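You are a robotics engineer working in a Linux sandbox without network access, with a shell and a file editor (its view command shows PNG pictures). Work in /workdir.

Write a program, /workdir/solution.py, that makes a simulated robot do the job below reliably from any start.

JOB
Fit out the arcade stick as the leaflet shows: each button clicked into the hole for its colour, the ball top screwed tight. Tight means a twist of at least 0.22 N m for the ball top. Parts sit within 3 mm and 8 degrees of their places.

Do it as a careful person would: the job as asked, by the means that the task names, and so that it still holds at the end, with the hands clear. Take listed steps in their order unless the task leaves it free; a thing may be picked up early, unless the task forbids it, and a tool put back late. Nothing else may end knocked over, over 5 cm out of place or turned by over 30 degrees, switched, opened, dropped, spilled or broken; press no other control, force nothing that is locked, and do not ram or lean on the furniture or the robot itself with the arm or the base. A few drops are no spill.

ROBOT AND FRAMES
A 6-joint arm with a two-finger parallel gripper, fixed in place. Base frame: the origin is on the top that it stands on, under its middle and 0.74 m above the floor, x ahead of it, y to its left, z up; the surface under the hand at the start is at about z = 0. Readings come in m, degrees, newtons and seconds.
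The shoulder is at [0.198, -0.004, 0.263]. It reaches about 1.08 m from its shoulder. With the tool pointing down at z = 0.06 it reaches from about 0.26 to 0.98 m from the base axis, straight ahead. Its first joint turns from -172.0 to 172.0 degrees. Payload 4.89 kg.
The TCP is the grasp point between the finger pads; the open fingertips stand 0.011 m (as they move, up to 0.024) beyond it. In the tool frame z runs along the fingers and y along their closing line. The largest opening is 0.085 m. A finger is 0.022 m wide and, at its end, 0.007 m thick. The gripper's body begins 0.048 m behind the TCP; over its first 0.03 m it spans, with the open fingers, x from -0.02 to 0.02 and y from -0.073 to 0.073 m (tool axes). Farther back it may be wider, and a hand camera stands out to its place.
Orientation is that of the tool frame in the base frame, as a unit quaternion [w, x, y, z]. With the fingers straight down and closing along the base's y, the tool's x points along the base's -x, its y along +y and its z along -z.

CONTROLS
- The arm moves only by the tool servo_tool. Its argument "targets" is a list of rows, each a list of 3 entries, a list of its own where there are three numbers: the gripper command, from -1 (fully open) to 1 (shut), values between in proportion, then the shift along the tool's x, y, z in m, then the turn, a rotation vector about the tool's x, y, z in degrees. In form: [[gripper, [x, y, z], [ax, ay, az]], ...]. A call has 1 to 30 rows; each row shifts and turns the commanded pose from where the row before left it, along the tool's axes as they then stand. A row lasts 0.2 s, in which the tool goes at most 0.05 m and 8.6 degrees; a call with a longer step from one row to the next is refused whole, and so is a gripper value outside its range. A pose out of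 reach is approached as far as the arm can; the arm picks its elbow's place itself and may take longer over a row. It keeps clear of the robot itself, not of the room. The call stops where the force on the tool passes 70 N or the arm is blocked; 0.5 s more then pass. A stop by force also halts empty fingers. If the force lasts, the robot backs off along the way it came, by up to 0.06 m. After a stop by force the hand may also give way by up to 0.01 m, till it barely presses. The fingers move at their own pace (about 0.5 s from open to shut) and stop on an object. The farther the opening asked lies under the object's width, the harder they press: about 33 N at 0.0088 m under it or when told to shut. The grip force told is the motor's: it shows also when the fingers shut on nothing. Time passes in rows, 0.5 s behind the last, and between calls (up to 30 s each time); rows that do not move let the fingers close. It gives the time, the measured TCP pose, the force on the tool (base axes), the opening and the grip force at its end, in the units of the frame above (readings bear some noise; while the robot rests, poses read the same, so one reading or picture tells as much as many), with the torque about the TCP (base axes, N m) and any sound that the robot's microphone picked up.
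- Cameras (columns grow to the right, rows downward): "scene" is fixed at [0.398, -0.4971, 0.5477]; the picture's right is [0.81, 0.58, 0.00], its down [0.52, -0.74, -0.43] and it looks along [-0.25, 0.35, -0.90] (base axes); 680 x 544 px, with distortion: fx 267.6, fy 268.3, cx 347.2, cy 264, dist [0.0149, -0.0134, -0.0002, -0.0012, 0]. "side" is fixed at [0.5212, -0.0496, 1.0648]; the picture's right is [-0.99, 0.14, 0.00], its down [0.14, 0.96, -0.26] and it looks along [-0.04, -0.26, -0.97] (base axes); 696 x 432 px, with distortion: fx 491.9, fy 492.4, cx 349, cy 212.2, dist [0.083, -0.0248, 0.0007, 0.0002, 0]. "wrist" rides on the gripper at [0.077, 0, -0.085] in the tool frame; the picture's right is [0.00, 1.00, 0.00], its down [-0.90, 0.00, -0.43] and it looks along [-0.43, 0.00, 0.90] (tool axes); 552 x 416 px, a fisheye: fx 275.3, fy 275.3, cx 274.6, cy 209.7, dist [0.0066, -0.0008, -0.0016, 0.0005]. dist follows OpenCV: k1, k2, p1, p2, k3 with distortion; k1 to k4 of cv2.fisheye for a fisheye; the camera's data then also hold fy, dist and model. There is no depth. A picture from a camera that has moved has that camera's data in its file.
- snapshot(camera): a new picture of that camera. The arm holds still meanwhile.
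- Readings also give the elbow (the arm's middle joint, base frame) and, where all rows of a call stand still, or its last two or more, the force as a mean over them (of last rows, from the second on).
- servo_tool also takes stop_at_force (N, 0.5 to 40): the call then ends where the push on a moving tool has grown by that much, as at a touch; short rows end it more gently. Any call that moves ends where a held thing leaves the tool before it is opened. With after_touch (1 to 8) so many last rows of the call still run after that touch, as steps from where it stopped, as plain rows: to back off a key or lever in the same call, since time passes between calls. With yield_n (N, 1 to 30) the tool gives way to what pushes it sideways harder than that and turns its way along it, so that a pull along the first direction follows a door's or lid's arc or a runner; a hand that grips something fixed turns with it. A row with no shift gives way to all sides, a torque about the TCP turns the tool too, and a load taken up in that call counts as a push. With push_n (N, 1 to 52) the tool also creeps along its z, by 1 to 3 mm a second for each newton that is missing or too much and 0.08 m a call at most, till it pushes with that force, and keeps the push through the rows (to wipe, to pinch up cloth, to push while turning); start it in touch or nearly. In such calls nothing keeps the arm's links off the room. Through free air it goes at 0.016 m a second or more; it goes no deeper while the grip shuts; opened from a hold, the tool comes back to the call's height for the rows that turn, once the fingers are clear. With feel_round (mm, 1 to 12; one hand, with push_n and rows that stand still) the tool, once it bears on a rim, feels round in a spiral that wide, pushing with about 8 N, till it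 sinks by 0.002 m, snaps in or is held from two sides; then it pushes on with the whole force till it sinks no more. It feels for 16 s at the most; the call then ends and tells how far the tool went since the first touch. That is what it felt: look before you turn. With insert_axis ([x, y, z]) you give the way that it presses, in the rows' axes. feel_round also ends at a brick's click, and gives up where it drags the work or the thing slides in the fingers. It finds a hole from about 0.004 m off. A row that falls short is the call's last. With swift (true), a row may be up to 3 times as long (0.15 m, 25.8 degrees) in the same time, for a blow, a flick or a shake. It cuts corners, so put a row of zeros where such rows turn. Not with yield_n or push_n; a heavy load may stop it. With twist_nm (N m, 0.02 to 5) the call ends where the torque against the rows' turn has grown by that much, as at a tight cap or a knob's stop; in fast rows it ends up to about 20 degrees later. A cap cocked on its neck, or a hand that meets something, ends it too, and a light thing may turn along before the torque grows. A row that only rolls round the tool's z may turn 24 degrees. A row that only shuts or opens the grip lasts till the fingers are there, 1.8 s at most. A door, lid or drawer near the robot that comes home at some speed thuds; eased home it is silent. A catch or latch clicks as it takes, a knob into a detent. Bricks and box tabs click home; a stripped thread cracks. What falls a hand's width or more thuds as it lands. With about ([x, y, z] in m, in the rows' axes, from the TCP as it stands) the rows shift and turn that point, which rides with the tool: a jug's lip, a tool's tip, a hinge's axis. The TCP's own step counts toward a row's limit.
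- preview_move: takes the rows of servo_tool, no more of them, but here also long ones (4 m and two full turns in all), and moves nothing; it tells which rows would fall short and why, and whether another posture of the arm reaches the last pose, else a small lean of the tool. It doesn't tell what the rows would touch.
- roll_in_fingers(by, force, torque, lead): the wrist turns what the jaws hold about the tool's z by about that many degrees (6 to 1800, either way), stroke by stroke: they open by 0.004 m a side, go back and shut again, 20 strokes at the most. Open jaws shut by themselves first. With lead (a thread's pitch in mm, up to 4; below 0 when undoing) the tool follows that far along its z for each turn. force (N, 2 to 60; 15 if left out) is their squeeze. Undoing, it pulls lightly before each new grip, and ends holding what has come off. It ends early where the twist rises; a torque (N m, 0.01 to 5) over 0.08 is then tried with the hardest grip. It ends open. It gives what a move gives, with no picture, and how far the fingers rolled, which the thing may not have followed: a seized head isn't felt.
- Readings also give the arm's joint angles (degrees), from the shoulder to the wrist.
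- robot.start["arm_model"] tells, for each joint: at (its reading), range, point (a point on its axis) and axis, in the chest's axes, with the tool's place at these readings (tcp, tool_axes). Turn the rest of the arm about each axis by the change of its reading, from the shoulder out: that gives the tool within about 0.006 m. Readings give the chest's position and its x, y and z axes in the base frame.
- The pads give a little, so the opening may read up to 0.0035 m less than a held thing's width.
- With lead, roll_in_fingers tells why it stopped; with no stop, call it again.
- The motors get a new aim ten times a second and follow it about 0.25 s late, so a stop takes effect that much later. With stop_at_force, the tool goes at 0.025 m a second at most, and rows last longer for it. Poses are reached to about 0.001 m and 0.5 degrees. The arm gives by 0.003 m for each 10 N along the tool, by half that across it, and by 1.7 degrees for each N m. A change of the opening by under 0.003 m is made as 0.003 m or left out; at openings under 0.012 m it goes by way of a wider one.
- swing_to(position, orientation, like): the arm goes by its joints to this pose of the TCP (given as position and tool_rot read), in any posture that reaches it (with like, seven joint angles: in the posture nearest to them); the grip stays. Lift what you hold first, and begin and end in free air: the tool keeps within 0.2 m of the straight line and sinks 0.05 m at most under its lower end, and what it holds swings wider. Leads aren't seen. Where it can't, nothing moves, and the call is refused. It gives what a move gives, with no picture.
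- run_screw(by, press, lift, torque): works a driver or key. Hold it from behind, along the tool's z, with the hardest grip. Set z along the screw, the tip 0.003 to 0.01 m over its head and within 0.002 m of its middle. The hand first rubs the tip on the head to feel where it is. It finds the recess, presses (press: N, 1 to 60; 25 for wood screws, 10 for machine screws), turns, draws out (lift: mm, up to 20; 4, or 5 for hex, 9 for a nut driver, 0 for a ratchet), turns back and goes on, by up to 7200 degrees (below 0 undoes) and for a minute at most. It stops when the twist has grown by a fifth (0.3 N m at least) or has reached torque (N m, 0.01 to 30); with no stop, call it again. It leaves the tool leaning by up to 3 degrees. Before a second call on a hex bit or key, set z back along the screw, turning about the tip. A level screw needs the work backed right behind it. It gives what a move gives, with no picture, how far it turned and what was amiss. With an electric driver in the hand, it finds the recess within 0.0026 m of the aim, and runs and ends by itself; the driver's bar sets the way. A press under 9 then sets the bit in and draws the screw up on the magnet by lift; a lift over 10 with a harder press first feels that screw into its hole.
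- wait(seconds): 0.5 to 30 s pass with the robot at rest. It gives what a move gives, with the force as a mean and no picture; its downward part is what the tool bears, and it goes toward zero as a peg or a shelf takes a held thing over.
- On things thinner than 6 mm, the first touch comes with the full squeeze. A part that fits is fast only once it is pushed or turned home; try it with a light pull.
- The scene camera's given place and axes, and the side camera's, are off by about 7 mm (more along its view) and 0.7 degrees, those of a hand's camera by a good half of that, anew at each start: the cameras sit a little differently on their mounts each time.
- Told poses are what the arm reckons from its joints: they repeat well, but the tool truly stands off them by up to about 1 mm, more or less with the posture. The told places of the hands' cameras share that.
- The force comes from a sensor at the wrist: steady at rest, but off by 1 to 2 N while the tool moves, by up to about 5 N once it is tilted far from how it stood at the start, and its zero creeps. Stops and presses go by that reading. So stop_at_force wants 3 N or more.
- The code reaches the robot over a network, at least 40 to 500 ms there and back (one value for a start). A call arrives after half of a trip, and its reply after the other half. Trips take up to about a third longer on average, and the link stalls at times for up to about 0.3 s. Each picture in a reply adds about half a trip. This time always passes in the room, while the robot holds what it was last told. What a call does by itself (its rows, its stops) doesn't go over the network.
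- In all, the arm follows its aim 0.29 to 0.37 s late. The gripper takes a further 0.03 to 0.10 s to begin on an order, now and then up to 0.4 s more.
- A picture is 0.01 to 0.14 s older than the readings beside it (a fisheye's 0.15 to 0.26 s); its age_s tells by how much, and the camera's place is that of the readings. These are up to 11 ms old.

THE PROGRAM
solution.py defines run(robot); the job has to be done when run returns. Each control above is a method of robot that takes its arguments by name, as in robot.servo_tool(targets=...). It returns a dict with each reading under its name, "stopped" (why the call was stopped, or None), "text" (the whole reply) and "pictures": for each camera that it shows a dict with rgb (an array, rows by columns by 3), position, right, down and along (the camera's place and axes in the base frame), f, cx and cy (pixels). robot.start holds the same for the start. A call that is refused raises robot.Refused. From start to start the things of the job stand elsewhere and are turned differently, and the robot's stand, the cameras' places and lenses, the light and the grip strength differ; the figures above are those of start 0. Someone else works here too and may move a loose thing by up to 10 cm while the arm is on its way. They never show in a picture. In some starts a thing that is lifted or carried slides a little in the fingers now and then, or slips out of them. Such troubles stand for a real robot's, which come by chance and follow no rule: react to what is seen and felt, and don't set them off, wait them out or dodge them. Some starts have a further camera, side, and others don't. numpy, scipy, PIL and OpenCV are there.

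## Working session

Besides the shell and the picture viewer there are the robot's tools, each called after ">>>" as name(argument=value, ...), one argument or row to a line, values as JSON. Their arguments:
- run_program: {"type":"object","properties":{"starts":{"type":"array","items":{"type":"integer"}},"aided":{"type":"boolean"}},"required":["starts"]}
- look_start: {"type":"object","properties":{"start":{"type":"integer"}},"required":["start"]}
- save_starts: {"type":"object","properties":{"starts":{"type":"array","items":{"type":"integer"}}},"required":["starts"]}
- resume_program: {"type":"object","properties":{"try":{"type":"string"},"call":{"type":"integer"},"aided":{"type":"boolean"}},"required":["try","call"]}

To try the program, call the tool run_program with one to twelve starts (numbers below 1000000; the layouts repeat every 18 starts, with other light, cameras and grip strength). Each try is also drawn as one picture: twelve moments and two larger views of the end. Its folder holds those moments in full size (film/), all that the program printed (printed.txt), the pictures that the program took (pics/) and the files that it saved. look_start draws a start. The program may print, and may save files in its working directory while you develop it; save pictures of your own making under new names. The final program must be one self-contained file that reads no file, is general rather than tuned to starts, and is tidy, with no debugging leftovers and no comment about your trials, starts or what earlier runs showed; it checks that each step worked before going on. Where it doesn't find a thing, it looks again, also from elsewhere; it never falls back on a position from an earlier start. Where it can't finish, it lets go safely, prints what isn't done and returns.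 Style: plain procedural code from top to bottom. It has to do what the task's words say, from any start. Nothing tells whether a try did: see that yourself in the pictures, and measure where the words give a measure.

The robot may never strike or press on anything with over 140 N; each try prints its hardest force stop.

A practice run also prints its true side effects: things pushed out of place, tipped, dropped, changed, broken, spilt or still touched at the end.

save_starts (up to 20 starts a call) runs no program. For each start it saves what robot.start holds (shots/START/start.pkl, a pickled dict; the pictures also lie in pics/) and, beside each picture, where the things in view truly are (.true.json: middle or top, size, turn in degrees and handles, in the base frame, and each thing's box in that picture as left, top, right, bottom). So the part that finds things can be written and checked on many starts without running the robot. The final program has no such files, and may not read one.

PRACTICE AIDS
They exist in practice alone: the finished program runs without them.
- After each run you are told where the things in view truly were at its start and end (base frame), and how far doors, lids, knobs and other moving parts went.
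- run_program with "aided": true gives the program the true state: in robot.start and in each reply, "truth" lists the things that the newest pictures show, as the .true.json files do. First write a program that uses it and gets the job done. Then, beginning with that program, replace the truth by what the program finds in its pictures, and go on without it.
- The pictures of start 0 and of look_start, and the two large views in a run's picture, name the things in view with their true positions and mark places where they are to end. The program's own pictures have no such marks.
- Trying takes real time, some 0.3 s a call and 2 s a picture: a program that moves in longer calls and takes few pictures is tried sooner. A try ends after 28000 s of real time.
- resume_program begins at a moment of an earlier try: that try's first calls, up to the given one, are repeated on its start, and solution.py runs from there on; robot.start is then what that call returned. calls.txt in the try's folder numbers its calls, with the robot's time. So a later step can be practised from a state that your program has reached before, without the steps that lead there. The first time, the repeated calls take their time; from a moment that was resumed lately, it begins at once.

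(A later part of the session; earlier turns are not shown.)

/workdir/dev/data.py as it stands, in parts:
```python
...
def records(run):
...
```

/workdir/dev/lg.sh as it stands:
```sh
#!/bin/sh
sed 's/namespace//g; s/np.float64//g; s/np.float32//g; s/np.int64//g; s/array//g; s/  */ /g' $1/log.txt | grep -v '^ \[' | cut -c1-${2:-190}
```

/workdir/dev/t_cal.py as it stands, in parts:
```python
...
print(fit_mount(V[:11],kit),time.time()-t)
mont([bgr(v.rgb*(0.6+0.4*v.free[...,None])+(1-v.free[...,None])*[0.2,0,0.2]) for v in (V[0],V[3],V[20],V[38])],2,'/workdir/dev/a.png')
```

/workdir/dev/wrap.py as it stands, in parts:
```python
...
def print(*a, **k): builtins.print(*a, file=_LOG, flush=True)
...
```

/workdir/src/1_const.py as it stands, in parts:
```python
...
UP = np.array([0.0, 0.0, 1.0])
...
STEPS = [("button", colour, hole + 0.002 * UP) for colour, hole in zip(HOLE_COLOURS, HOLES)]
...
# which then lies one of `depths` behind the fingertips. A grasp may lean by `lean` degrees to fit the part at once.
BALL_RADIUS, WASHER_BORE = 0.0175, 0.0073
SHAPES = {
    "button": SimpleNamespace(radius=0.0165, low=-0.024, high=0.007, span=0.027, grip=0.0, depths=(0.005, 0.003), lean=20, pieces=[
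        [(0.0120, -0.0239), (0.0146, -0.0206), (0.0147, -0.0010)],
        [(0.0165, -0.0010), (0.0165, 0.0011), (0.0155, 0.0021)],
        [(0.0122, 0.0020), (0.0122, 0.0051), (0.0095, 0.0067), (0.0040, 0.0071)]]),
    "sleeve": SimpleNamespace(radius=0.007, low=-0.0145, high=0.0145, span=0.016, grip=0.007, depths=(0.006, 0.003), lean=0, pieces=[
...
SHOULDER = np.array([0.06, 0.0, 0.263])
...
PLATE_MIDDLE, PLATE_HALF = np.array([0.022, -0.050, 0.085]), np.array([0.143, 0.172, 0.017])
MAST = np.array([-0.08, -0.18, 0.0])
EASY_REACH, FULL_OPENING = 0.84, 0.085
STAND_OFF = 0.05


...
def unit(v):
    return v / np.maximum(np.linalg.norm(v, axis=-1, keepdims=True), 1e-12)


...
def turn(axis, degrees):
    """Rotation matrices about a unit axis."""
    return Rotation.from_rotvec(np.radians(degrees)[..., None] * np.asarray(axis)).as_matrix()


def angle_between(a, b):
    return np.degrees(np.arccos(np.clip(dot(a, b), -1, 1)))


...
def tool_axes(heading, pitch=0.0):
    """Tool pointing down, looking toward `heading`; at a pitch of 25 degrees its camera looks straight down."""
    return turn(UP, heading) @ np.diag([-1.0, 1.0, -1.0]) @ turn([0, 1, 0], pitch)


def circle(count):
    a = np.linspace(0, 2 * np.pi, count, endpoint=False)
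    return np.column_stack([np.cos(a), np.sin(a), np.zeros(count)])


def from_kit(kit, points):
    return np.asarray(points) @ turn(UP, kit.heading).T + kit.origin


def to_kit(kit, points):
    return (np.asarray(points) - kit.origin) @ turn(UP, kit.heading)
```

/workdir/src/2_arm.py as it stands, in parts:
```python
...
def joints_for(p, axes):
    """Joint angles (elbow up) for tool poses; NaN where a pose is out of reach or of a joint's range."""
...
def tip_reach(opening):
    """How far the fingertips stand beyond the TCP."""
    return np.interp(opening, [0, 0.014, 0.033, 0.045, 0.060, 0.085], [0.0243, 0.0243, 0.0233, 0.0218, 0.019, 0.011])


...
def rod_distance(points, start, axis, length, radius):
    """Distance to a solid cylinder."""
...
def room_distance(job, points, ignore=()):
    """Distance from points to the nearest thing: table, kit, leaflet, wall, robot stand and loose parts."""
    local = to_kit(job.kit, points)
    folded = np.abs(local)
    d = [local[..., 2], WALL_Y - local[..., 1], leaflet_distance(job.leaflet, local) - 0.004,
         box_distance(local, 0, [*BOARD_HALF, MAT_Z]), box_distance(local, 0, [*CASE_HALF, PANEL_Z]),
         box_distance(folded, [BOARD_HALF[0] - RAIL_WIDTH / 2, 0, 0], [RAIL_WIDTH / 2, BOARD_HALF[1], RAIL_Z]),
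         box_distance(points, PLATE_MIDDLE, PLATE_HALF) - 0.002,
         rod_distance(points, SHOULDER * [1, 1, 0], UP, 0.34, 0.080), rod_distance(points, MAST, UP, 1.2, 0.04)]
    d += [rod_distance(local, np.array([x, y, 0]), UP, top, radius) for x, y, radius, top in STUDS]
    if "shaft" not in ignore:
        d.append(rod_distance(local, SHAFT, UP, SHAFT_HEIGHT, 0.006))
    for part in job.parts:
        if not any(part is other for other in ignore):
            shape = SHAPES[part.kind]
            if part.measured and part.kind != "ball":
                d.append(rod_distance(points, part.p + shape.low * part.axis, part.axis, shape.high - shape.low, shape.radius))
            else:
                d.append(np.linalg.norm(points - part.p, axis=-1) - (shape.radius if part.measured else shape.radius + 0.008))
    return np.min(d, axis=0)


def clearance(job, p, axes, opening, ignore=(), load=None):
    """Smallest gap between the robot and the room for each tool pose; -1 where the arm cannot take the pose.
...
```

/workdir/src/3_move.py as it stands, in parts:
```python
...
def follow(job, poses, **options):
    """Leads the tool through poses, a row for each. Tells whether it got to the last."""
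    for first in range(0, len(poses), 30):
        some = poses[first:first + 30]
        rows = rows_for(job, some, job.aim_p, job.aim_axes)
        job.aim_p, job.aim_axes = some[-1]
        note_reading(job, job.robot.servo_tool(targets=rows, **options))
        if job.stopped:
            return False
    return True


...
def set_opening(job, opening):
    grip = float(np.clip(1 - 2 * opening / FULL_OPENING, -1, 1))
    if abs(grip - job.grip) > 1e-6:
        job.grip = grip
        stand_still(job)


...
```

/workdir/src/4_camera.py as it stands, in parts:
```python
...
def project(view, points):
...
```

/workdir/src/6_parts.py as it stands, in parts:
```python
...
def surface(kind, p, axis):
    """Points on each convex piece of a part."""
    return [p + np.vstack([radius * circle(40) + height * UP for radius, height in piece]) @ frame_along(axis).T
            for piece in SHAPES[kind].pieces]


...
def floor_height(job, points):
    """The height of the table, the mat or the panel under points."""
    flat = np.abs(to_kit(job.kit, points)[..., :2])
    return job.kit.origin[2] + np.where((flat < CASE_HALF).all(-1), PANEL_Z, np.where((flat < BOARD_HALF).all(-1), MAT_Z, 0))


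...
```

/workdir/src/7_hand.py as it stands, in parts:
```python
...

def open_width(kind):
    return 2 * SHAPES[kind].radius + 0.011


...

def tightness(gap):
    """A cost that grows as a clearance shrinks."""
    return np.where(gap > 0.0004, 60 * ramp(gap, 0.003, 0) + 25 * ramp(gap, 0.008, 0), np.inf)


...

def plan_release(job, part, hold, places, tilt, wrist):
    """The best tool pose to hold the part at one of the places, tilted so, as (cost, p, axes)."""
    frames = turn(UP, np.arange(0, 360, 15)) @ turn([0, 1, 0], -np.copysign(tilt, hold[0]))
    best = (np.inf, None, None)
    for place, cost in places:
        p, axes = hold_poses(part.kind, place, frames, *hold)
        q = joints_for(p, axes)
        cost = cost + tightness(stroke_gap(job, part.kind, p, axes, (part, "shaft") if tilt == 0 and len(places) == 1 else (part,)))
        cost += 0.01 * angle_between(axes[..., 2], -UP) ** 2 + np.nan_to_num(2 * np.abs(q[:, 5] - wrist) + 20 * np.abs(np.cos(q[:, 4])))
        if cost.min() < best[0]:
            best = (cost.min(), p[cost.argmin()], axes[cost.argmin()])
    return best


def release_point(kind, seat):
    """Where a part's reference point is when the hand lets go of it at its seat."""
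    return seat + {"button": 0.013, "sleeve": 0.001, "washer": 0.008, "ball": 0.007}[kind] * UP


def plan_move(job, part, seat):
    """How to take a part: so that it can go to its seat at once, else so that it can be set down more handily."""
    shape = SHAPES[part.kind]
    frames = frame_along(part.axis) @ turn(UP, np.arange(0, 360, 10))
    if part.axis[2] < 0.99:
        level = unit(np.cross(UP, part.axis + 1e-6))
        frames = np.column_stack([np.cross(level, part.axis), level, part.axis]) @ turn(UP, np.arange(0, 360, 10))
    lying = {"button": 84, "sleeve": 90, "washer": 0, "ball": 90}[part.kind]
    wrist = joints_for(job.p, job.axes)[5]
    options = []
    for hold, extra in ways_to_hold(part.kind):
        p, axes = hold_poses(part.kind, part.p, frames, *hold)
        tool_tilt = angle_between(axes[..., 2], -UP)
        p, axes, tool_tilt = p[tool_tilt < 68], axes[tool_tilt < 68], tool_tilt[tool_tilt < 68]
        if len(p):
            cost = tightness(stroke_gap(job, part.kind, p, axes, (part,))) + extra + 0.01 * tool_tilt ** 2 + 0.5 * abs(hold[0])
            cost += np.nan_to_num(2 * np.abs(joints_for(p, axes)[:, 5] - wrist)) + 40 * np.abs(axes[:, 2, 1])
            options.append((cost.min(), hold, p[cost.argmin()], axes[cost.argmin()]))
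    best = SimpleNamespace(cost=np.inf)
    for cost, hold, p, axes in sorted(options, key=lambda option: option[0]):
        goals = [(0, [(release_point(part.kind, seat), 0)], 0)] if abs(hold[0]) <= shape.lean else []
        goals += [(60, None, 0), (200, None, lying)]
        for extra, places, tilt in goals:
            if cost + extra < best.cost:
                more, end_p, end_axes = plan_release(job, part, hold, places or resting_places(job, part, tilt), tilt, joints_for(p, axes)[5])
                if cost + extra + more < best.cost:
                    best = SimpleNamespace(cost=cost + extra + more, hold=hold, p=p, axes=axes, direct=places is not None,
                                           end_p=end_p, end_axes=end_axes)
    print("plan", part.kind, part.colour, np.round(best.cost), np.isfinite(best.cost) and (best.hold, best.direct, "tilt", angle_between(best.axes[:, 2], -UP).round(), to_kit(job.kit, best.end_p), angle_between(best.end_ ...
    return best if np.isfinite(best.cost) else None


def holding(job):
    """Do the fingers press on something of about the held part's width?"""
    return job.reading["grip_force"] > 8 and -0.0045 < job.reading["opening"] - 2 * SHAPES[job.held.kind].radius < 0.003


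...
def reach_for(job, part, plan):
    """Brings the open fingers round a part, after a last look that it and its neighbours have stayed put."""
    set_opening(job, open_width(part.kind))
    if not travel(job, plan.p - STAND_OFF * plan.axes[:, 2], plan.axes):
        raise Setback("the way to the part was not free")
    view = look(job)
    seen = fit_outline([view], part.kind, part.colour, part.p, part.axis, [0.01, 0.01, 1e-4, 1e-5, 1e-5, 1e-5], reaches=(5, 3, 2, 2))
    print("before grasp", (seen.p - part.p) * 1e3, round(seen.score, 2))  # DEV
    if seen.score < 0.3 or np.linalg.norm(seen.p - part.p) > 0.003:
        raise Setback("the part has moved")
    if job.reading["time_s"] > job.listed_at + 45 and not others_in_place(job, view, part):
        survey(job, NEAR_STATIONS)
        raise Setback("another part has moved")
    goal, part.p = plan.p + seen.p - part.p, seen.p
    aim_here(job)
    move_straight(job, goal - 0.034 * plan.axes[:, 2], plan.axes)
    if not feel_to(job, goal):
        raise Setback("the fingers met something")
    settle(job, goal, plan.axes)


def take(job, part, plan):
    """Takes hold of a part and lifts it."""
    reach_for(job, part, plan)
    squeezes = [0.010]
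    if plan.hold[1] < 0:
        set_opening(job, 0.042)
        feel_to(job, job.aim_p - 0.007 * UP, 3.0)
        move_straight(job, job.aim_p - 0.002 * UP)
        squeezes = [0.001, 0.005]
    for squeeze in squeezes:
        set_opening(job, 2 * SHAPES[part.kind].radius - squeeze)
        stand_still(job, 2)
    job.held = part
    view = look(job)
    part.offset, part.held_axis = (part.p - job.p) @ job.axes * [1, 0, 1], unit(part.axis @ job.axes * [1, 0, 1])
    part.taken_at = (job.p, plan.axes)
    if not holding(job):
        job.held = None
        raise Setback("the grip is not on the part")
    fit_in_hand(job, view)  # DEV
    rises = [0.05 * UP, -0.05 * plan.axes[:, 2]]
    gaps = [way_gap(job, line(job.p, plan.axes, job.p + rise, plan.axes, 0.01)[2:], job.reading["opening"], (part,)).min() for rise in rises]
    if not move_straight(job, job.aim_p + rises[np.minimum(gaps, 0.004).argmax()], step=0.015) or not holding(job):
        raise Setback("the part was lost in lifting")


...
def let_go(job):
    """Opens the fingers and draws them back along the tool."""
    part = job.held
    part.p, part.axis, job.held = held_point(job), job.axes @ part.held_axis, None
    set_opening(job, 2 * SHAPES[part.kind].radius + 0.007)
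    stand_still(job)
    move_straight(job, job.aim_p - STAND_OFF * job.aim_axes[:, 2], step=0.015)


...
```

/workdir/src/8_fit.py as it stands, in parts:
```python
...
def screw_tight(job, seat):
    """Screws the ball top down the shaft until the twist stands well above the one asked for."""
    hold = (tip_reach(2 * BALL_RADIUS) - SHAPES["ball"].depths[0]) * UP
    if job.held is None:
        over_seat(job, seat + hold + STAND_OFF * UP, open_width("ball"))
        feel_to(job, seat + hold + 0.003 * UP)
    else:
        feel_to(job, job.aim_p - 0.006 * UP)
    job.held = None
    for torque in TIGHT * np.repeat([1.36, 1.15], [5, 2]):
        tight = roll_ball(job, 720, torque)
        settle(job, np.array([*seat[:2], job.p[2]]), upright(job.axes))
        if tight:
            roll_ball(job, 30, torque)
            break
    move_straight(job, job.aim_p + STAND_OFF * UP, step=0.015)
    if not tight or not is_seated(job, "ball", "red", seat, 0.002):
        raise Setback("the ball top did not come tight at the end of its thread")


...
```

```bash
cd /workdir && awk '$0 ~ / t (6[6-8][0-9]|7[01][0-9]|72[0-3]|74[0-9]|75[0-5])\./' runs/021_start66/moves.txt | cut -c1-175 | sed 's/servo_tool//'; echo; grep -h -B2 "left the tool" runs/021_start{58,66,67,68,78}/moves.txt | cut -c1-150 | sed 's/servo_tool//'
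```

```text
407  4 {} t 661.5 [0.7678, -0.2043, 0.1405] F [-0.3, -0.6, -0.2] T [0.08, -0.08, -0.01] op 0.0492 0.1 None {}
408  14 {} t 665.2 [0.7953, -0.1988, 0.0816] F [-0.2, -0.8, 0.5] T [0.04, -0.07, 0.04] op 0.0492 0.1 None {}
410  5 {} t 667.3 [0.7919, -0.203, 0.0669] F [-0.1, -0.1, 0.0] T [-0.06, -0.03, 0.07] op 0.0492 0.1 None {}
411  10 {'stop_at_force': 4.0} t 670.1 [0.7828, -0.21, 0.0354] F [-0.1, 0.1, 0.4] T [-0.06, -0.03, 0.06] op 0.0492 0.0 None {}
412  3 {} t 671.5 [0.7829, -0.2099, 0.0342] F [0.2, -0.1, -0.3] T [-0.06, 0.01, 0.05] op 0.0492 0.0 None {}
413  1 {} t 672.7 [0.7829, -0.2099, 0.0341] F [0.3, -0.1, 0.1] T [-0.04, -0.01, 0.03] op 0.0424 0.0 None {}
414  5 {'stop_at_force': 3.0} t 674.1 [0.783, -0.2101, 0.0322] F [0.7, -0.4, 1.3] T [0.02, 0.01, 0.02] op 0.0424 0.0 stopped in row 4: the force on the tool changed 
415  5 {} t 676.0 [0.7831, -0.2102, 0.0318] F [-0.7, -0.5, 4.9] T [0.08, 0.07, 0.02] op 0.0424 0.8 None {}
416  1 {} t 677.2 [0.7833, -0.2098, 0.0325] F [-0.5, 0.7, 4.7] T [0.0, 0.05, 0.03] op 0.0364 0.3 None {}
417  2 {} t 678.4 [0.7833, -0.2098, 0.0325] F [-0.8, 0.7, 4.5] T [0.02, 0.01, 0.04] op 0.0364 0.1 None {}
418  1 {} t 679.6 [0.7834, -0.2098, 0.0327] F [-1.7, 0.3, 5.6] T [-0.04, 0.0, 0.05] op 0.0364 10.2 None {}
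419  2 {} t 680.8 [0.7834, -0.2098, 0.0327] F [-1.5, 0.0, 5.5] T [-0.01, 0.01, 0.05] op 0.0364 9.8 None {}
421  7 {} t 682.4 [0.7824, -0.2103, 0.0552] F [-0.1, -0.1, 0.3] T [-0.04, -0.03, 0.03] op 0.0332 0.0 stopped in row 4: the held thing left the tool; the commanded po
422  1 {} t 683.6 [0.7824, -0.2103, 0.0554] F [0.1, 0.0, -0.2] T [-0.07, 0.0, 0.03] op 0.0452 0.1 None {}
423  6 {} t 685.6 [0.7933, -0.2018, 0.0933] F [-0.1, -0.3, 0.0] T [-0.02, -0.05, 0.04] op 0.0452 0.0 None {}
424  1 {} t 686.8 [0.7933, -0.2019, 0.0932] F [0.0, -0.2, 0.3] T [-0.03, -0.06, 0.04] op 0.0852 0.1 None {}
425  7 {} t 689.1 [0.7688, -0.2212, 0.0942] F [-0.4, -1.1, 0.3] T [0.15, -0.06, 0.0] op 0.0852 0.1 None {}
432  5 {} t 701.2 [0.7915, -0.2034, 0.067] F [-0.4, -0.4, 0.7] T [-0.01, -0.1, 0.08] op 0.0492 0.0 None {}
433  10 {'stop_at_force': 4.0} t 704.0 [0.7831, -0.2101, 0.0348] F [-0.1, 0.1, 0.6] T [-0.06, -0.08, 0.08] op 0.0492 0.0 None {}
434  3 {} t 705.4 [0.7818, -0.2111, 0.0348] F [-0.1, -0.9, 0.2] T [0.05, -0.06, 0.02] op 0.0492 0.1 None {}
435  3 {} t 706.8 [0.7831, -0.2099, 0.0344] F [-0.6, -0.5, -0.2] T [0.01, -0.07, 0.06] op 0.0492 0.1 None {}
436  3 {} t 708.3 [0.782, -0.2109, 0.0345] F [-0.3, 0.0, 0.8] T [-0.04, -0.09, 0.07] op 0.0492 0.1 None {}
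437  1 {} t 709.5 [0.782, -0.2109, 0.0344] F [-0.3, -0.2, 0.7] T [0.0, -0.08, 0.05] op 0.042 0.0 None {}
438  5 {'stop_at_force': 3.0} t 710.9 [0.7823, -0.2108, 0.0318] F [0.0, 0.1, 1.3] T [-0.05, -0.1, 0.07] op 0.042 0.2 stopped in row 4: the force on the tool changed 
439  5 {} t 712.8 [0.7823, -0.2108, 0.0314] F [-1.7, -0.2, 4.8] T [0.03, -0.05, 0.04] op 0.042 0.1 None {}
440  1 {} t 714.0 [0.7825, -0.2106, 0.0321] F [-1.1, -0.1, 4.4] T [0.07, -0.07, 0.07] op 0.0364 0.3 None {}
441  2 {} t 715.2 [0.7825, -0.2106, 0.0321] F [-1.2, 0.1, 4.2] T [0.03, -0.09, 0.06] op 0.0364 1.0 None {}
442  1 {} t 716.2 [0.7826, -0.2106, 0.0327] F [1.3, -0.3, 4.5] T [0.05, -0.04, 0.05] op 0.0364 17.0 None {}
443  2 {} t 717.4 [0.7826, -0.2106, 0.0327] F [1.1, -0.2, 4.7] T [0.05, -0.04, 0.04] op 0.0364 16.6 None {}
445  7 {} t 718.9 [0.782, -0.2104, 0.0512] F [-0.1, -0.3, 0.5] T [-0.02, -0.05, 0.05] op 0.0332 0.1 stopped in row 3: the held thing left the tool; the commanded pos
446  1 {} t 720.5 [0.7818, -0.2104, 0.0515] F [0.1, -0.2, 0.0] T [-0.04, -0.01, 0.03] op 0.0452 0.1 None {}
447  6 {} t 722.5 [0.7926, -0.2019, 0.089] F [-0.2, -0.6, -0.4] T [-0.01, -0.05, 0.03] op 0.0452 0.0 None {}
448  1 {} t 723.7 [0.7925, -0.2019, 0.0889] F [-0.3, -0.7, -0.3] T [0.01, -0.06, 0.02] op 0.0852 0.1 None {}
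458  10 {'stop_at_force': 4.0} t 742.2 [0.782, -0.2092, 0.0341] F [-0.3, -0.3, 0.1] T [-0.01, -0.05, 0.07] op 0.0492 0.0 None {}
459  3 {} t 743.7 [0.7812, -0.209, 0.0348] F [-0.4, -0.3, -0.1] T [-0.02, -0.06, 0.09] op 0.0492 0.1 None {}
460  3 {} t 745.1 [0.7813, -0.2092, 0.0338] F [0.2, 0.0, -0.1] T [-0.06, 0.01, 0.07] op 0.0492 0.1 None {}
461  3 {} t 746.5 [0.7811, -0.2093, 0.0347] F [0.0, -0.1, 0.0] T [-0.05, 0.0, 0.06] op 0.0492 0.1 None {}
462  1 {} t 747.7 [0.7822, -0.2089, 0.0346] F [-0.3, -0.5, -0.2] T [0.0, -0.05, 0.05] op 0.042 0.0 None {}
463  5 {'stop_at_force': 3.0} t 749.2 [0.7824, -0.2091, 0.0319] F [-0.2, -0.5, 0.2] T [-0.01, -0.04, 0.04] op 0.042 0.2 stopped in row 4: the force on the tool chang
464  5 {} t 751.0 [0.7821, -0.2092, 0.0317] F [-1.3, -0.6, 3.7] T [0.02, -0.04, 0.03] op 0.0424 0.8 None {}
465  1 {} t 752.2 [0.7824, -0.2089, 0.0322] F [-1.6, 0.3, 6.5] T [0.08, -0.07, 0.03] op 0.0364 1.3 None {}
466  2 {} t 753.4 [0.7823, -0.2089, 0.0323] F [1.4, -0.5, 4.2] T [0.08, -0.1, 0.04] op 0.0364 0.9 None {}
467  1 {} t 754.4 [0.7822, -0.2088, 0.0329] F [-1.9, -0.3, 5.2] T [0.03, -0.07, 0.07] op 0.036 18.4 None {}
468  2 {} t 755.6 [0.7822, -0.2088, 0.0331] F [-1.9, -0.3, 5.5] T [0.04, -0.06, 0.06] op 0.036 18.0 None {}

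267  7 {} t 417.5 [0.2792, -0.5756, 0.0997] F [-0.2, 0.0, -1.3] T [0.02, -0.04, 0.01] op 0.0333 25.6 None {}
268  4 {} t 419.1 [0.2795, -0.5757, 0.1402] F [-0.4, -0.4, -1.3] T [0.07, -0.07, 0.01] op 0.0333 26.2 None {}
269  10 {} t 421.0 [0.2936, -0.4492, 0.1435] F [-0.3, -0.8, -0.5] T [0.15, -0.05, 0.03] op 0.023 0.1 stopped in row 6: the held thing left t
--
260  2 {} t 419.8 [0.1974, -0.1508, 0.0404] F [0.1, 1.4, 0.7] T [-0.24, -0.05, 0.21] op 0.0328 31.7 None {}
262  7 {} t 422.3 [0.1971, -0.1507, 0.0899] F [0.1, 0.8, -0.4] T [-0.16, 0.01, 0.14] op 0.0328 31.5 None {}
263  10 {} t 425.2 [0.2949, -0.1692, 0.0778] F [-0.7, 0.3, 0.4] T [-0.09, -0.12, 0.04] op 0.0232 0.1 stopped in row 10: the held thing left 
--
388  7 {} t 626.1 [0.8605, -0.2045, 0.0875] F [0.2, -0.7, 0.3] T [0.07, 0.02, 0.01] op 0.0368 35.9 None {}
389  4 {} t 627.7 [0.8606, -0.205, 0.1406] F [-1.1, -0.9, 0.1] T [0.1, -0.18, 0.02] op 0.0368 35.9 None {}
390  9 {} t 630.0 [0.6781, -0.2051, 0.1439] F [-0.5, -1.1, 0.5] T [0.13, -0.09, 0.01] op 0.0284 0.1 stopped in row 8: the held thing left th
--
418  1 {} t 679.6 [0.7834, -0.2098, 0.0327] F [-1.7, 0.3, 5.6] T [-0.04, 0.0, 0.05] op 0.0364 10.2 None {}
419  2 {} t 680.8 [0.7834, -0.2098, 0.0327] F [-1.5, 0.0, 5.5] T [-0.01, 0.01, 0.05] op 0.0364 9.8 None {}
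421  7 {} t 682.4 [0.7824, -0.2103, 0.0552] F [-0.1, -0.1, 0.3] T [-0.04, -0.03, 0.03] op 0.0332 0.0 stopped in row 4: the held thing left t
--
442  1 {} t 716.2 [0.7826, -0.2106, 0.0327] F [1.3, -0.3, 4.5] T [0.05, -0.04, 0.05] op 0.0364 17.0 None {}
443  2 {} t 717.4 [0.7826, -0.2106, 0.0327] F [1.1, -0.2, 4.7] T [0.05, -0.04, 0.04] op 0.0364 16.6 None {}
445  7 {} t 718.9 [0.782, -0.2104, 0.0512] F [-0.1, -0.3, 0.5] T [-0.02, -0.05, 0.05] op 0.0332 0.1 stopped in row 3: the held thing left th
--
252  1 {} t 410.0 [0.3421, -0.0588, 0.0294] F [1.6, -1.0, -1.9] T [-0.09, 0.21, -0.2] op 0.0328 36.2 None {}
253  2 {} t 411.2 [0.3421, -0.0588, 0.0295] F [1.3, -1.1, -1.8] T [-0.07, 0.17, -0.17] op 0.0328 36.2 None {}
255  7 {} t 413.4 [0.3423, -0.0589, 0.0762] F [1.4, -0.3, -1.3] T [-0.13, 0.18, -0.19] op 0.0229 0.0 stopped in row 6: the held thing left t
--
427  7 {} t 692.0 [0.9107, -0.2556, 0.0884] F [-0.5, 0.0, -1.7] T [0.0, -0.08, -0.03] op 0.0363 40.5 None {}
428  4 {} t 693.6 [0.9103, -0.2557, 0.1398] F [-0.3, 0.2, 0.1] T [-0.04, -0.05, -0.01] op 0.0363 40.7 None {}
429  10 {} t 696.1 [0.7148, -0.255, 0.1431] F [0.5, -0.1, -0.4] T [0.01, 0.09, 0.0] op 0.0284 0.1 stopped in row 10: the held thing left the
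--
248  7 {} t 444.9 [0.2734, 0.0253, 0.0658] F [-0.1, -0.1, -0.6] T [-0.02, 0.03, -0.02] op 0.0333 19.2 None {}
249  4 {} t 446.7 [0.2733, 0.0247, 0.1405] F [0.5, 0.2, -1.2] T [-0.09, 0.11, -0.09] op 0.0333 18.9 None {}
250  17 {} t 448.8 [0.2791, -0.0123, 0.1092] F [0.0, 0.7, 0.0] T [-0.07, 0.01, 0.05] op 0.0228 0.1 stopped in row 6: the held thing left the
--
62  1 {} t 102.9 [0.3363, -0.1465, 0.0503] F [-0.3, -0.8, -0.5] T [0.09, -0.09, 0.01] op 0.0332 27.6 None {}
63  2 {} t 104.0 [0.3363, -0.1465, 0.0503] F [-0.5, -0.6, -0.5] T [0.09, -0.08, 0.01] op 0.0332 26.9 None {}
65  7 {} t 106.0 [0.3363, -0.1462, 0.0997] F [0.0, -0.2, -0.6] T [0.02, -0.01, -0.01] op 0.0236 0.1 stopped in row 7: the held thing left th
```

```bash
cd /workdir && cp -r src dev/src_v1 && python3 - <<'E'
def sub(f,a,b):
    s=open(f).read(); assert s.count(a)==1,(f,a,s.count(a)); open(f,'w').write(s.replace(a,b))
f='src/7_hand.py'
s=open(f).read()
a=s.index('def open_width'); b=s.index('def tightness')
s=s[:a]+'''def make_hold(kind, **changes):
    """A way to hold a part. The pads close to `width` on the point of its axis at `height`, which then lies `depth`
    behind the fingertips and `aside` from their middle. The tool leans from the axis by `lean` and is rolled by `roll`."""
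    shape = SHAPES[kind]
    usual = dict(width=2 * shape.radius, height=shape.grip, depth=shape.depths[0], aside=0, lean=0, roll=0, cost=0)
    return SimpleNamespace(**{**usual, **changes})


def ways_to_hold(kind):
    """The holds for a kind of part. A flat washer is taken with the pads' corners, feeling down from just above it."""
    shape = SHAPES[kind]
    leans = [0, *np.outer([10, 20, 30, 42, 54, 66, 78, 90, 105, 120, 135], [1, -1]).ravel()]
    holds = [make_hold(kind, lean=lean) for lean in leans]
    if kind == "washer":
        return holds + [make_hold(kind, lean=lean, depth=-0.001, aside=-np.sign(lean) * 0.011, cost=50) for lean in (20, -20)]
    holds += [make_hold(kind, lean=lean, depth=shape.depths[1], cost=30) for lean in leans]
    holds += [make_hold(kind, lean=lean, depth=0.003, aside=-np.sign(lean) * 0.006, cost=50) for lean in leans]
    if kind != "ball":
        holds += [make_hold(kind, lean=90, roll=roll, width=shape.high - shape.low, height=(shape.high + shape.low) / 2,
                            depth=0.004, aside=aside, cost=40 + 20 * bool(aside)) for roll in (90, -90) for aside in (0, 0.007, -0.007)]
    if kind == "button":
        holds += [make_hold(kind, lean=lean, width=BUTTON_BODY, height=-0.014, cost=20) for lean in (*leans[-8:], 150, -150)]
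    return holds


def hold_poses(hold, p, frames):
    """Tool poses that hold a part at p; `frames` have the part's axis as z, and as y the line that the tool leans about."""
    axes = frames @ tool_axes(0, hold.lean) @ turn(UP, hold.roll)
    return p + hold.height * frames[..., 2] - axes @ [hold.aside, 0, tip_reach(hold.width) - hold.depth], axes


def stroke_gap(job, width, p, axes, ignore):
    """Clearance of the fingers, open and closed on a part, at tool poses, and of the open hand on its way there."""
    gap = clearance(job, p, axes, width, ignore)
    for back in (0, 0.015, 0.03, STAND_OFF):
        free = gap > 0
        gap[free] = np.minimum(gap[free], clearance(job, p[free] - back * axes[free, :, 2], axes[free], width + FINGER_ROOM, ignore))
    return gap


'''+s[b:]
a=s.index('def plan_release'); b=s.index('def release_point')
s=s[:a]+'''def plan_release(job, part, hold, places, tilt, wrist):
    """The best tool pose to hold the part at one of the places, tilted so, as (cost, p, axes).

    A part that is laid on its side has to lie so that it can be stood up next.
    """
    frames = turn(UP, np.arange(0, 360, 15)) @ turn([0, 1, 0], -np.copysign(tilt, hold.lean))
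    next_hold = make_hold(part.kind, lean=np.copysign(45, hold.lean), depth=0.004)
    best = (np.inf, None, None)
    for place, cost in places:
        p, axes = hold_poses(hold, place, frames)
        q = joints_for(p, axes)
        cost = cost + tightness(stroke_gap(job, hold.width, p, axes, (part, "shaft") if len(places) == 1 else (part,)))
        cost += 0.01 * angle_between(axes[..., 2], -UP) ** 2 + np.nan_to_num(2 * np.abs(q[:, 5] - wrist) + 20 * np.abs(np.cos(q[:, 4])))
        if tilt and cost.min() < best[0]:
            cost += np.minimum(0.5 * tightness(stroke_gap(job, next_hold.width, *hold_poses(next_hold, place, frames), (part,))), 100)
        if cost.min() < best[0]:
            best = (cost.min(), p[cost.argmin()], axes[cost.argmin()])
    return best


'''+s[b:]
open(f,'w').write(s)
sub(f,'''    for hold, extra in ways_to_hold(part.kind):
        p, axes = hold_poses(part.kind, part.p, frames, *hold)
        tool_tilt = angle_between(axes[..., 2], -UP)
        p, axes, tool_tilt = p[tool_tilt < 68], axes[tool_tilt < 68], tool_tilt[tool_tilt < 68]
        if len(p):
            cost = tightness(stroke_gap(job, part.kind, p, axes, (part,))) + extra + 0.01 * tool_tilt ** 2 + 0.5 * abs(hold[0])
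''','''    for hold in ways_to_hold(part.kind):
        p, axes = hold_poses(hold, part.p, frames)
        tool_tilt = angle_between(axes[..., 2], -UP)
        p, axes, tool_tilt = p[tool_tilt < 80], axes[tool_tilt < 80], tool_tilt[tool_tilt < 80]
        if len(p):
            cost = tightness(stroke_gap(job, hold.width, p, axes, (part,))) + hold.cost + 0.01 * tool_tilt ** 2 + 0.5 * abs(hold.lean)
''')
sub(f,"if abs(hold[0]) <= shape.lean else []","if abs(hold.lean) <= shape.lean else []")
sub(f,"(best.hold, best.direct,","(np.array(list(vars(best.hold).values())), best.direct,")
sub(f,"job.reading[\"opening\"] - 2 * SHAPES[job.held.kind].radius < 0.003","job.reading[\"opening\"] - job.held.width < 0.004")
sub(f,"set_opening(job, open_width(part.kind))","set_opening(job, plan.hold.width + FINGER_ROOM)")
sub(f,'''    if plan.hold[1] < 0:''','''    if plan.hold.depth < 0:''')
sub(f,"set_opening(job, 2 * SHAPES[part.kind].radius - squeeze)","set_opening(job, plan.hold.width - squeeze)")
sub(f,'''    part.offset, part.held_axis = (part.p - job.p) @ job.axes * [1, 0, 1], unit(part.axis @ job.axes * [1, 0, 1])
    part.taken_at = (job.p, plan.axes)
''','''    part.width, part.held_axis, part.taken_at = plan.hold.width, part.axis @ plan.axes, (job.p, plan.axes)
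    part.offset = (part.p - job.p) @ job.axes
    part.offset[1] = -plan.hold.height * part.held_axis[1]
''')
sub(f,"set_opening(job, 2 * SHAPES[part.kind].radius + 0.007)","set_opening(job, part.width + 0.007)")
sub('src/8_fit.py','open_width("ball")','2 * BALL_RADIUS + FINGER_ROOM')
sub('src/1_const.py',"STAND_OFF = 0.05\n","STAND_OFF, FINGER_ROOM = 0.05, 0.011\n")
sub('src/1_const.py',"BALL_RADIUS, WASHER_BORE = 0.0175, 0.0073","BALL_RADIUS, WASHER_BORE, BUTTON_BODY = 0.0175, 0.0073, 0.0293")
E
cat > dev/t_plan.py <<'E'
from data import *
import time
globals().update(G)
def jobof(run,i=-1):
    r=records(run)[i]
    job=SimpleNamespace(**{k:r[k] for k in ('kit','mount','leaflet','parts','held')});job.p,job.axes=r['aim_p'],r['aim_axes'];job.held=None
    return job
def chain(job,part,seat,n=5):
    for k in range(n):
        t=time.time();plan=plan_move(job,part,seat);print('   %.1fs'%(time.time()-t))
        if plan is None or plan.direct: return plan is not None
        off=(part.p-plan.p)@plan.axes;ax=part.axis@plan.axes
        part.p=plan.end_p+plan.end_axes@off;part.axis=plan.end_axes@ax
if __name__=='__main__':
    for run,col,step,p,ax in (('021_start58','teal',6,None,None),('021_start65','white',4,None,None),('021_start68','teal',6,[0.139,0.034,0.016],[0.5,0.86,0.1]),('021_start68','teal',6,[0.139,0.034,0.016],[-0.5,-0.86,0.1])):
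        job=jobof('/workdir/runs/'+run)
        P=[q for q in job.parts if q.colour==col and not q.fitted and (q.measured or p)]
        if p:
            job.parts=[q for q in job.parts if q.colour!=col]
            part=SimpleNamespace(kind='button',colour=col,p=np.array(p),axis=unit(np.array(ax)),measured=True,fitted=False);job.parts.append(part)
        else: part=[q for q in P if q.kind=='button'][0]
        print(run,part.p,part.axis,to_kit(job.kit,part.p),job.leaflet)
        chain(job,part,from_kit(job.kit,STEPS[step][2]))
E
dev/py dev/t_plan.py | sed 's/np.float64//g; s/array//g; s/  */ /g'
```

```text
Traceback (most recent call last):
  File "/workdir/dev/t_plan.py", line 21, in <module>
    else: part=[q for q in P if q.kind=='button'][0]
               ~~~~~~~~~~~~~~~~~~~~~~~~~~~~~~~~~~^^^
IndexError: list index out of range
```

```bash
cd /workdir && python3 - <<'E'
s=open('dev/t_plan.py').read()
s=s.replace("('021_start58','teal',6,None,None),('021_start65','white',4,None,None)","('021_start58','teal',6,[0.3458,-0.4952,0.0148],[0,0,-1]),('021_start65','white',4,[0.8823,-0.1888,0.0167],[0.664,0.741,0.1])")
s=s.replace("if q.colour!=col]","if q.fitted or np.linalg.norm(q.p-p)>0.03]")
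open('dev/t_plan.py','w').write(s)
E
dev/py dev/t_plan.py | sed 's/np.float64//g; s/array//g; s/  */ /g'
```

```text
021_start58 [ 0.3458 -0.4952 0.0148] [ 0. 0. -1.] [0.1754 0.0404 0.0152] namespace(origin=([0. , 0.163, 0. ]), heading=(0.0), half=0.21)
plan button teal 352.0 (([ 0.0293, -0.014 , 0.005 , 0. , -120. , 0. , 20. ]), False, 'tilt', (60.0), ([0.3115, 0.0124, 0.038 ]), (36.0))
 1.5s
plan button teal 128.0 (([ 0.033, 0. , 0.005, 0. , -42. , 0. , 0. ]), False, 'tilt', (42.0), ([ 0.3006, -0.0389, 0.0456]), (42.0))
 2.1s
plan button teal 42.0 (([ 0.033, 0. , 0.005, 0. , 10. , 0. , 0. ]), True, 'tilt', (10.0), ([ 0.0365, -0.0118, 0.093 ]), (10.0))
 0.9s
021_start65 [ 0.8823 -0.1888 0.0167] [0.664 0.741 0.1 ] [0.2372 0.1852 0.0165] namespace(origin=([0.001, 0.163, 0. ]), heading=(0.0), half=0.21)
plan button white 307.0 (([ 0.031 , -0.0085, 0.004 , 0. , 90. , 90. , 40. ]), False, 'tilt', (12.0), ([ 0.2473, -0.0101, 0.0429]), (6.0))
 0.9s
plan button white 143.0 (([ 0.033, 0. , 0.005, 0. , -54. , 0. , 0. ]), False, 'tilt', (30.0), ([ 0.2772, -0.0974, 0.0428]), (54.0))
 2.3s
plan button white 2.0 (([0.033, 0. , 0.005, 0. , 0. , 0. , 0. ]), True, 'tilt', (0.0), ([ 0.1067, -0.0172, 0.0933]), (0.0))
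 0.7s
021_start68 [0.139 0.034 0.016] [0.5001 0.8602 0.1 ] [ 0.441 -0.2388 0.0162] namespace(origin=([0. , 0.163, 0. ]), heading=(0.0), half=0.21)
plan button teal inf False
 0.4s
021_start68 [0.139 0.034 0.016] [-0.5001 -0.8602 0.1 ] [ 0.441 -0.2388 0.0162] namespace(origin=([0. , 0.163, 0. ]), heading=(0.0), half=0.21)
plan button teal inf False
 0.4s
```

```bash
cd /workdir && cat > dev/t_x.py <<'E'
from data import *
globals().update(G)
R=records('/workdir/runs/021_start68');out=[]
P=np.array([0.139,0.034,0.016])
for i,r in enumerate(R[60:],60):
    v=SimpleNamespace(**r['view']);u=project(v,P);d=np.linalg.norm(v.p-P)
    if d<0.45 and 40<u[0]<510 and 40<u[1]<380 and v.p[0]>0.2:
        im=cv2.imread(r['file']);cv2.circle(im,u.astype(int),25,(255,0,255),1);cv2.putText(im,str(i)+str(v.p.round(2)),(10,20),0,.5,(255,255,255));out.append((angle_between(unit(v.p-P),UP),im))
out.sort(key=lambda x:-x[0]);print(len(out))
ims=[x[1] for x in out[:1]+out[len(out)//2:len(out)//2+1]]
cv2.imwrite('/workdir/dev/a.png',np.hstack(ims))
E
dev/py dev/t_x.py
```

```text
16
```

View /workdir/dev/a.png

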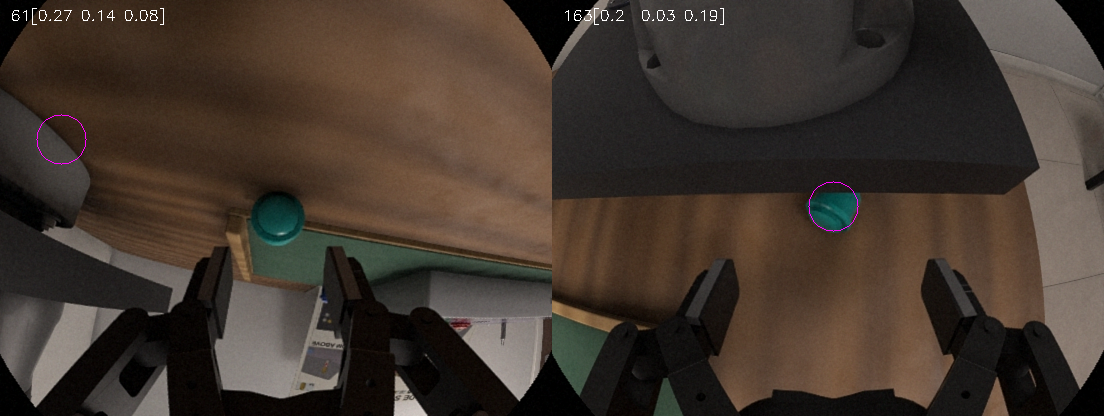

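```bash
cd /workdir && cat > dev/t_x.py <<'E'
from data import *
globals().update(G)
out=[]
P=np.array([0.08,0.0,0.02])
for run in glob.glob('/workdir/runs/02[01]_*'):
  for i,r in enumerate(records(run)):
    v=SimpleNamespace(**r['view']);u=project(v,P);d=np.linalg.norm(v.p-P)
    if d<0.5 and 80<u[0]<470 and 60<u[1]<260 and v.p[0]>0.2:
        out.append((angle_between(unit(v.p-P),UP),r,v))
out.sort(key=lambda x:-x[0]);print(len(out),[round(x[0]) for x in out[:12]])
ims=[]
for a,r,v in out[:12:3]:
    im=(255*(cv2.imread(r['file'])/255.)**0.7).astype(np.uint8)
    for rad,c in ((0.10,(0,255,0)),(0.125,(255,0,255))):
        for q in project(v,rad*circle(60)): cv2.circle(im,q.astype(int),1,c,-1)
    cv2.putText(im,str(v.p.round(2)),(10,20),0,.5,(255,255,255));ims.append(im)
cv2.imwrite('/workdir/dev/a.png',np.vstack([np.hstack(ims[:2]),np.hstack(ims[2:4])]))
E
dev/py dev/t_x.py
```

```text
20 [80, 54, 49, 37, 37, 37, 37, 37, 36, 36, 36, 36]
```

View /workdir/dev/a.png

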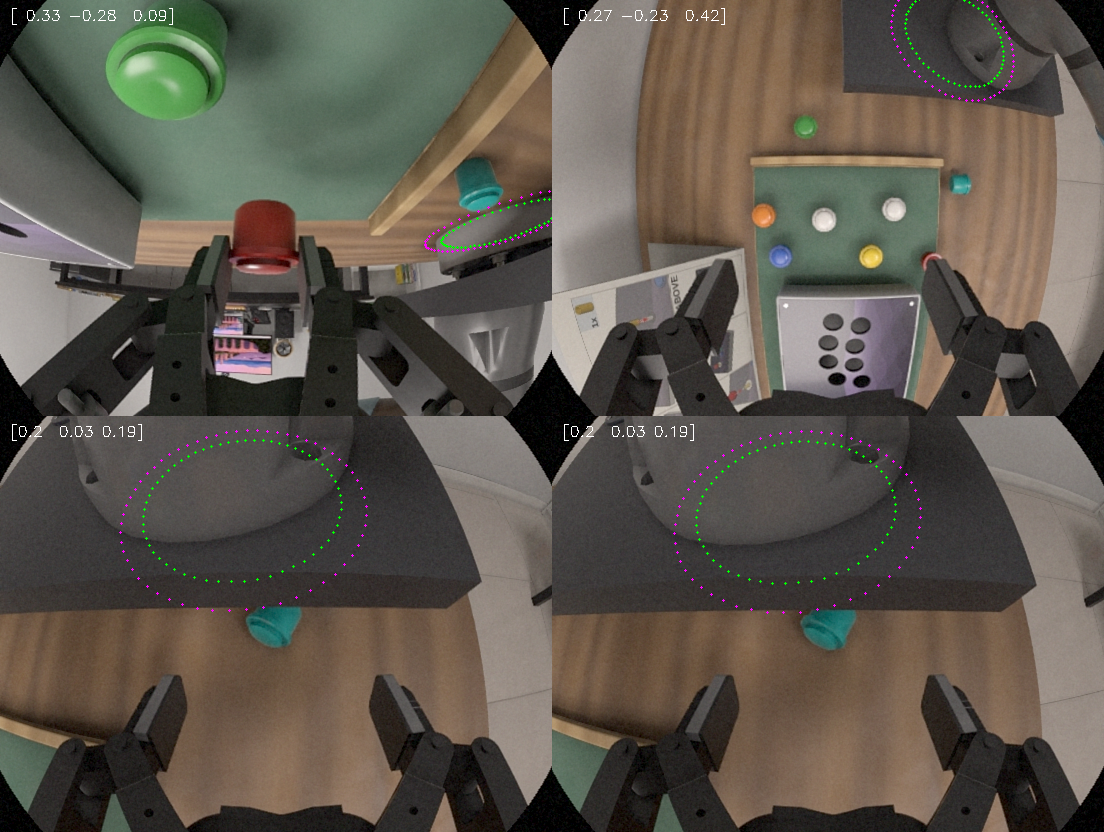

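```bash
cd /workdir && python3 - <<'E'
def sub(f,a,b):
    s=open(f).read(); assert s.count(a)==1,(f,a,s.count(a)); open(f,'w').write(s.replace(a,b))
sub('src/2_arm.py',"rod_distance(points, SHOULDER * [1, 1, 0], UP, 0.34, 0.080), rod_distance(points, MAST, UP, 1.2, 0.04)]",
"rod_distance(points, np.zeros(3), UP, 0.07, FOOT_RADIUS), rod_distance(points, SHOULDER - 0.17 * UP, UP, 0.25, 0.080),\n         rod_distance(points, MAST, UP, 1.2, 0.04)]")
sub('src/1_const.py',"MAST = np.array([-0.08, -0.18, 0.0])","MAST, FOOT_RADIUS = np.array([-0.08, -0.18, 0.0]), 0.120")
E
dev/py dev/t_plan.py | sed 's/np.float64//g; s/array//g; s/  */ /g' | tail -12
cat > dev/t_mc.py <<'E'
from t_plan import *
import multiprocessing as mp, builtins
G['print']=lambda *a,**k:None
def one(seed):
    rng=np.random.default_rng(seed)
    run=rng.choice(sorted(glob.glob('/workdir/runs/02[01]_*')))
    R=records(run);kind=rng.choice(['button','button','button','sleeve','washer','ball'])
    step={'button':rng.integers(8),'sleeve':8,'washer':9,'ball':10}[kind]
    idx=[i for i,r in enumerate(R) if i>10 and sum(q.fitted for q in r['parts'])==step and r['parts']]
    if not idx: return None
    job=jobof(run,idx[0]);sh=SHAPES[kind];col=STEPS[step][1]
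    cands=[q for q in job.parts if not q.fitted and q.colour==col];
    if not cands: return None
    old=min(cands,key=lambda q:-to_kit(job.kit,q.p)[0]*(1 if kind=='button' else -1))
    job.parts=[q for q in job.parts if q is not old];seat=from_kit(job.kit,STEPS[step][2])
    for _ in range(200):
        t=rng.random();xy=old.p*t+seat*(1-t)+rng.normal(size=3)*0.04
        a=rng.random()*2*np.pi;h=np.array([np.cos(a),np.sin(a),0]);fl=float(floor_height(job,xy))
        mode=rng.choice(3)
        if kind=='button': ax,z=[(UP,0.024),(-UP,0.007),(unit(h+0.1*UP),0.0165)][mode]
        elif kind=='sleeve': ax,z=[(UP,0.0145),(h,0.007),(h,0.007)][mode]
        elif kind=='washer': ax,z=UP,0.002
        else: ax,z=(UP,0.0152) if mode==0 else (unit(h+rng.normal()*UP*0.7-0.3*UP),0.0175)
        p=np.array([xy[0],xy[1],fl+z])
        if room_distance(job,np.vstack(surface(kind,p,ax))).min()>-0.0006 and floor_height(job,p+0.008*circle(4)).std()<1e-6: break
    part=SimpleNamespace(kind=kind,colour=col,p=p,axis=ax,measured=True,fitted=False);job.parts.append(part)
    desc=(seed,run[-7:],kind,step,to_kit(job.kit,p).round(3),(ax@turn(UP,job.kit.heading)).round(2));seq=[]
    for k in range(5):
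        plan=plan_move(job,part,seat)
        if plan is None: return desc,seq,False
        seq.append((int(plan.hold.lean),int(plan.hold.roll),round(plan.cost),round(angle_between(plan.axes[:,2],-UP))))
        if plan.direct: return desc,seq,True
        off=(part.p-plan.p)@plan.axes;ax=part.axis@plan.axes
        part.p=plan.end_p+plan.end_axes@off;part.axis=plan.end_axes@ax
    return desc,seq,False
if __name__=='__main__':
    with mp.Pool(os.cpu_count()) as P: res=[x for x in P.map(one,range(int(sys.argv[1])),1) if x]
    for k in ('button','sleeve','washer','ball'):
        x=[r for r in res if r[0][2]==k];print(k,len(x),'fail',sum(not r[2] for r in x),'lens',np.bincount([len(r[1]) for r in x]))
    for r in res:
        if not r[2] or len(r[1])>3: print(*r[0],r[1],r[2])
E
nproc; cd dev; time OMP_NUM_THREADS=1 ./py t_mc.py 300
```

```text
plan button white 307.0 (([ 0.031 , -0.0085, 0.004 , 0. , 90. , 90. , 40. ]), False, 'tilt', (12.0), ([ 0.2473, -0.0101, 0.0429]), (6.0))
 1.0s
plan button white 143.0 (([ 0.033, 0. , 0.005, 0. , -54. , 0. , 0. ]), False, 'tilt', (30.0), ([ 0.2772, -0.0974, 0.0428]), (54.0))
 2.6s
plan button white 2.0 (([0.033, 0. , 0.005, 0. , 0. , 0. , 0. ]), True, 'tilt', (0.0), ([ 0.1067, -0.0172, 0.0933]), (0.0))
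 0.8s
021_start68 [0.139 0.034 0.016] [0.5001 0.8602 0.1 ] [ 0.441 -0.2388 0.0162] namespace(origin=([0. , 0.163, 0. ]), heading=(0.0), half=0.21)
plan button teal inf False
 0.5s
021_start68 [0.139 0.034 0.016] [-0.5001 -0.8602 0.1 ] [ 0.441 -0.2388 0.0162] namespace(origin=([0. , 0.163, 0. ]), heading=(0.0), half=0.21)
plan button teal inf False
 0.5s
2
button 123 fail 3 lens [ 3 47 29 44]
sleeve 50 fail 11 lens [ 3 13 16 10  0  8]
washer 46 fail 1 lens [ 1 45]
ball 53 fail 2 lens [ 2  2 33 16]
7 start78 sleeve 8 [-0.17   0.121  0.015] [ 0.18 -0.98  0.  ] [] False
42 start55 washer 9 [-0.174  0.037  0.01 ] [0. 0. 1.] [] False
62 start62 sleeve 8 [-0.091  0.136  0.015] [1.   0.09 0.  ] [(90, 90, 422, 0), (-90, 0, 401, 0), (-90, 0, 401, 0), (-90, 0, 401, 0), (-90, 0, 401, 0)] False
104 start66 ball 10 [-0.113 -0.012  0.077] [ 0.08  0.89 -0.45] [] False
105 start61 sleeve 8 [-0.095  0.021  0.067] [-0.74  0.67  0.  ] [(-90, 0, 403, 0), (-90, 0, 401, 0), (-90, 0, 401, 0), (-90, 0, 401, 0), (-90, 0, 401, 0)] False
107 start55 sleeve 8 [-0.079  0.123  0.015] [-0.5  -0.86  0.  ] [] False
111 start62 button 5 [ 0.175 -0.097  0.032] [0. 0. 1.] [] False
128 start66 sleeve 8 [-0.196 -0.009  0.015] [ 0.57 -0.82  0.  ] [(90, -90, 489, 20), (66, 0, 263, 24), (10, 0, 69, 10), (10, 0, 69, 10), (10, 0, 69, 10)] False
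131 start62 sleeve 8 [-0.084 -0.012  0.067] [-0.78  0.63  0.  ] [(90, -90, 443, 0), (-90, 0, 404, 0), (-90, 0, 404, 0), (-90, 0, 404, 0), (-90, 0, 404, 0)] False
151 start67 button 7 [0.094 0.13  0.015] [ 0.  0. -1.] [] False
180 start60 sleeve 8 [-0.191  0.093  0.015] [ 0.29 -0.96  0.  ] [(90, 90, 440, 0), (90, 0, 401, 0), (90, 0, 401, 0), (90, 0, 401, 0), (90, 0, 401, 0)] False
201 start61 ball 10 [-0.18  -0.032  0.026] [ 0.34 -0.69 -0.64] [] False
248 start63 sleeve 8 [-0.1   -0.009  0.067] [-0.64  0.77  0.  ] [(90, 90, 418, 0), (-90, 0, 403, 0), (-90, 0, 403, 0), (-90, 0, 403, 0), (-90, 0, 403, 0)] False
251 start55 sleeve 8 [-0.145 -0.054  0.067] [-0.94  0.35  0.  ] [(-90, 0, 406, 0), (-90, 0, 402, 0), (-90, 0, 402, 0), (-90, 0, 402, 0), (-90, 0, 402, 0)] False
267 start64 sleeve 8 [-0.046  0.04   0.067] [-0.09 -1.    0.  ] [(-90, 0, 405, 0), (-90, 0, 402, 0), (-90, 0, 402, 0), (-90, 0, 402, 0), (-90, 0, 402, 0)] False
294 start56 sleeve 8 [-0.17   0.001  0.015] [-0.08  1.    0.  ] [] False
297 start57 button 5 [0.171 0.018 0.015] [ 0.  0. -1.] [] False
real	9m1.050s
user	17m53.677s
sys	0m1.533s
```

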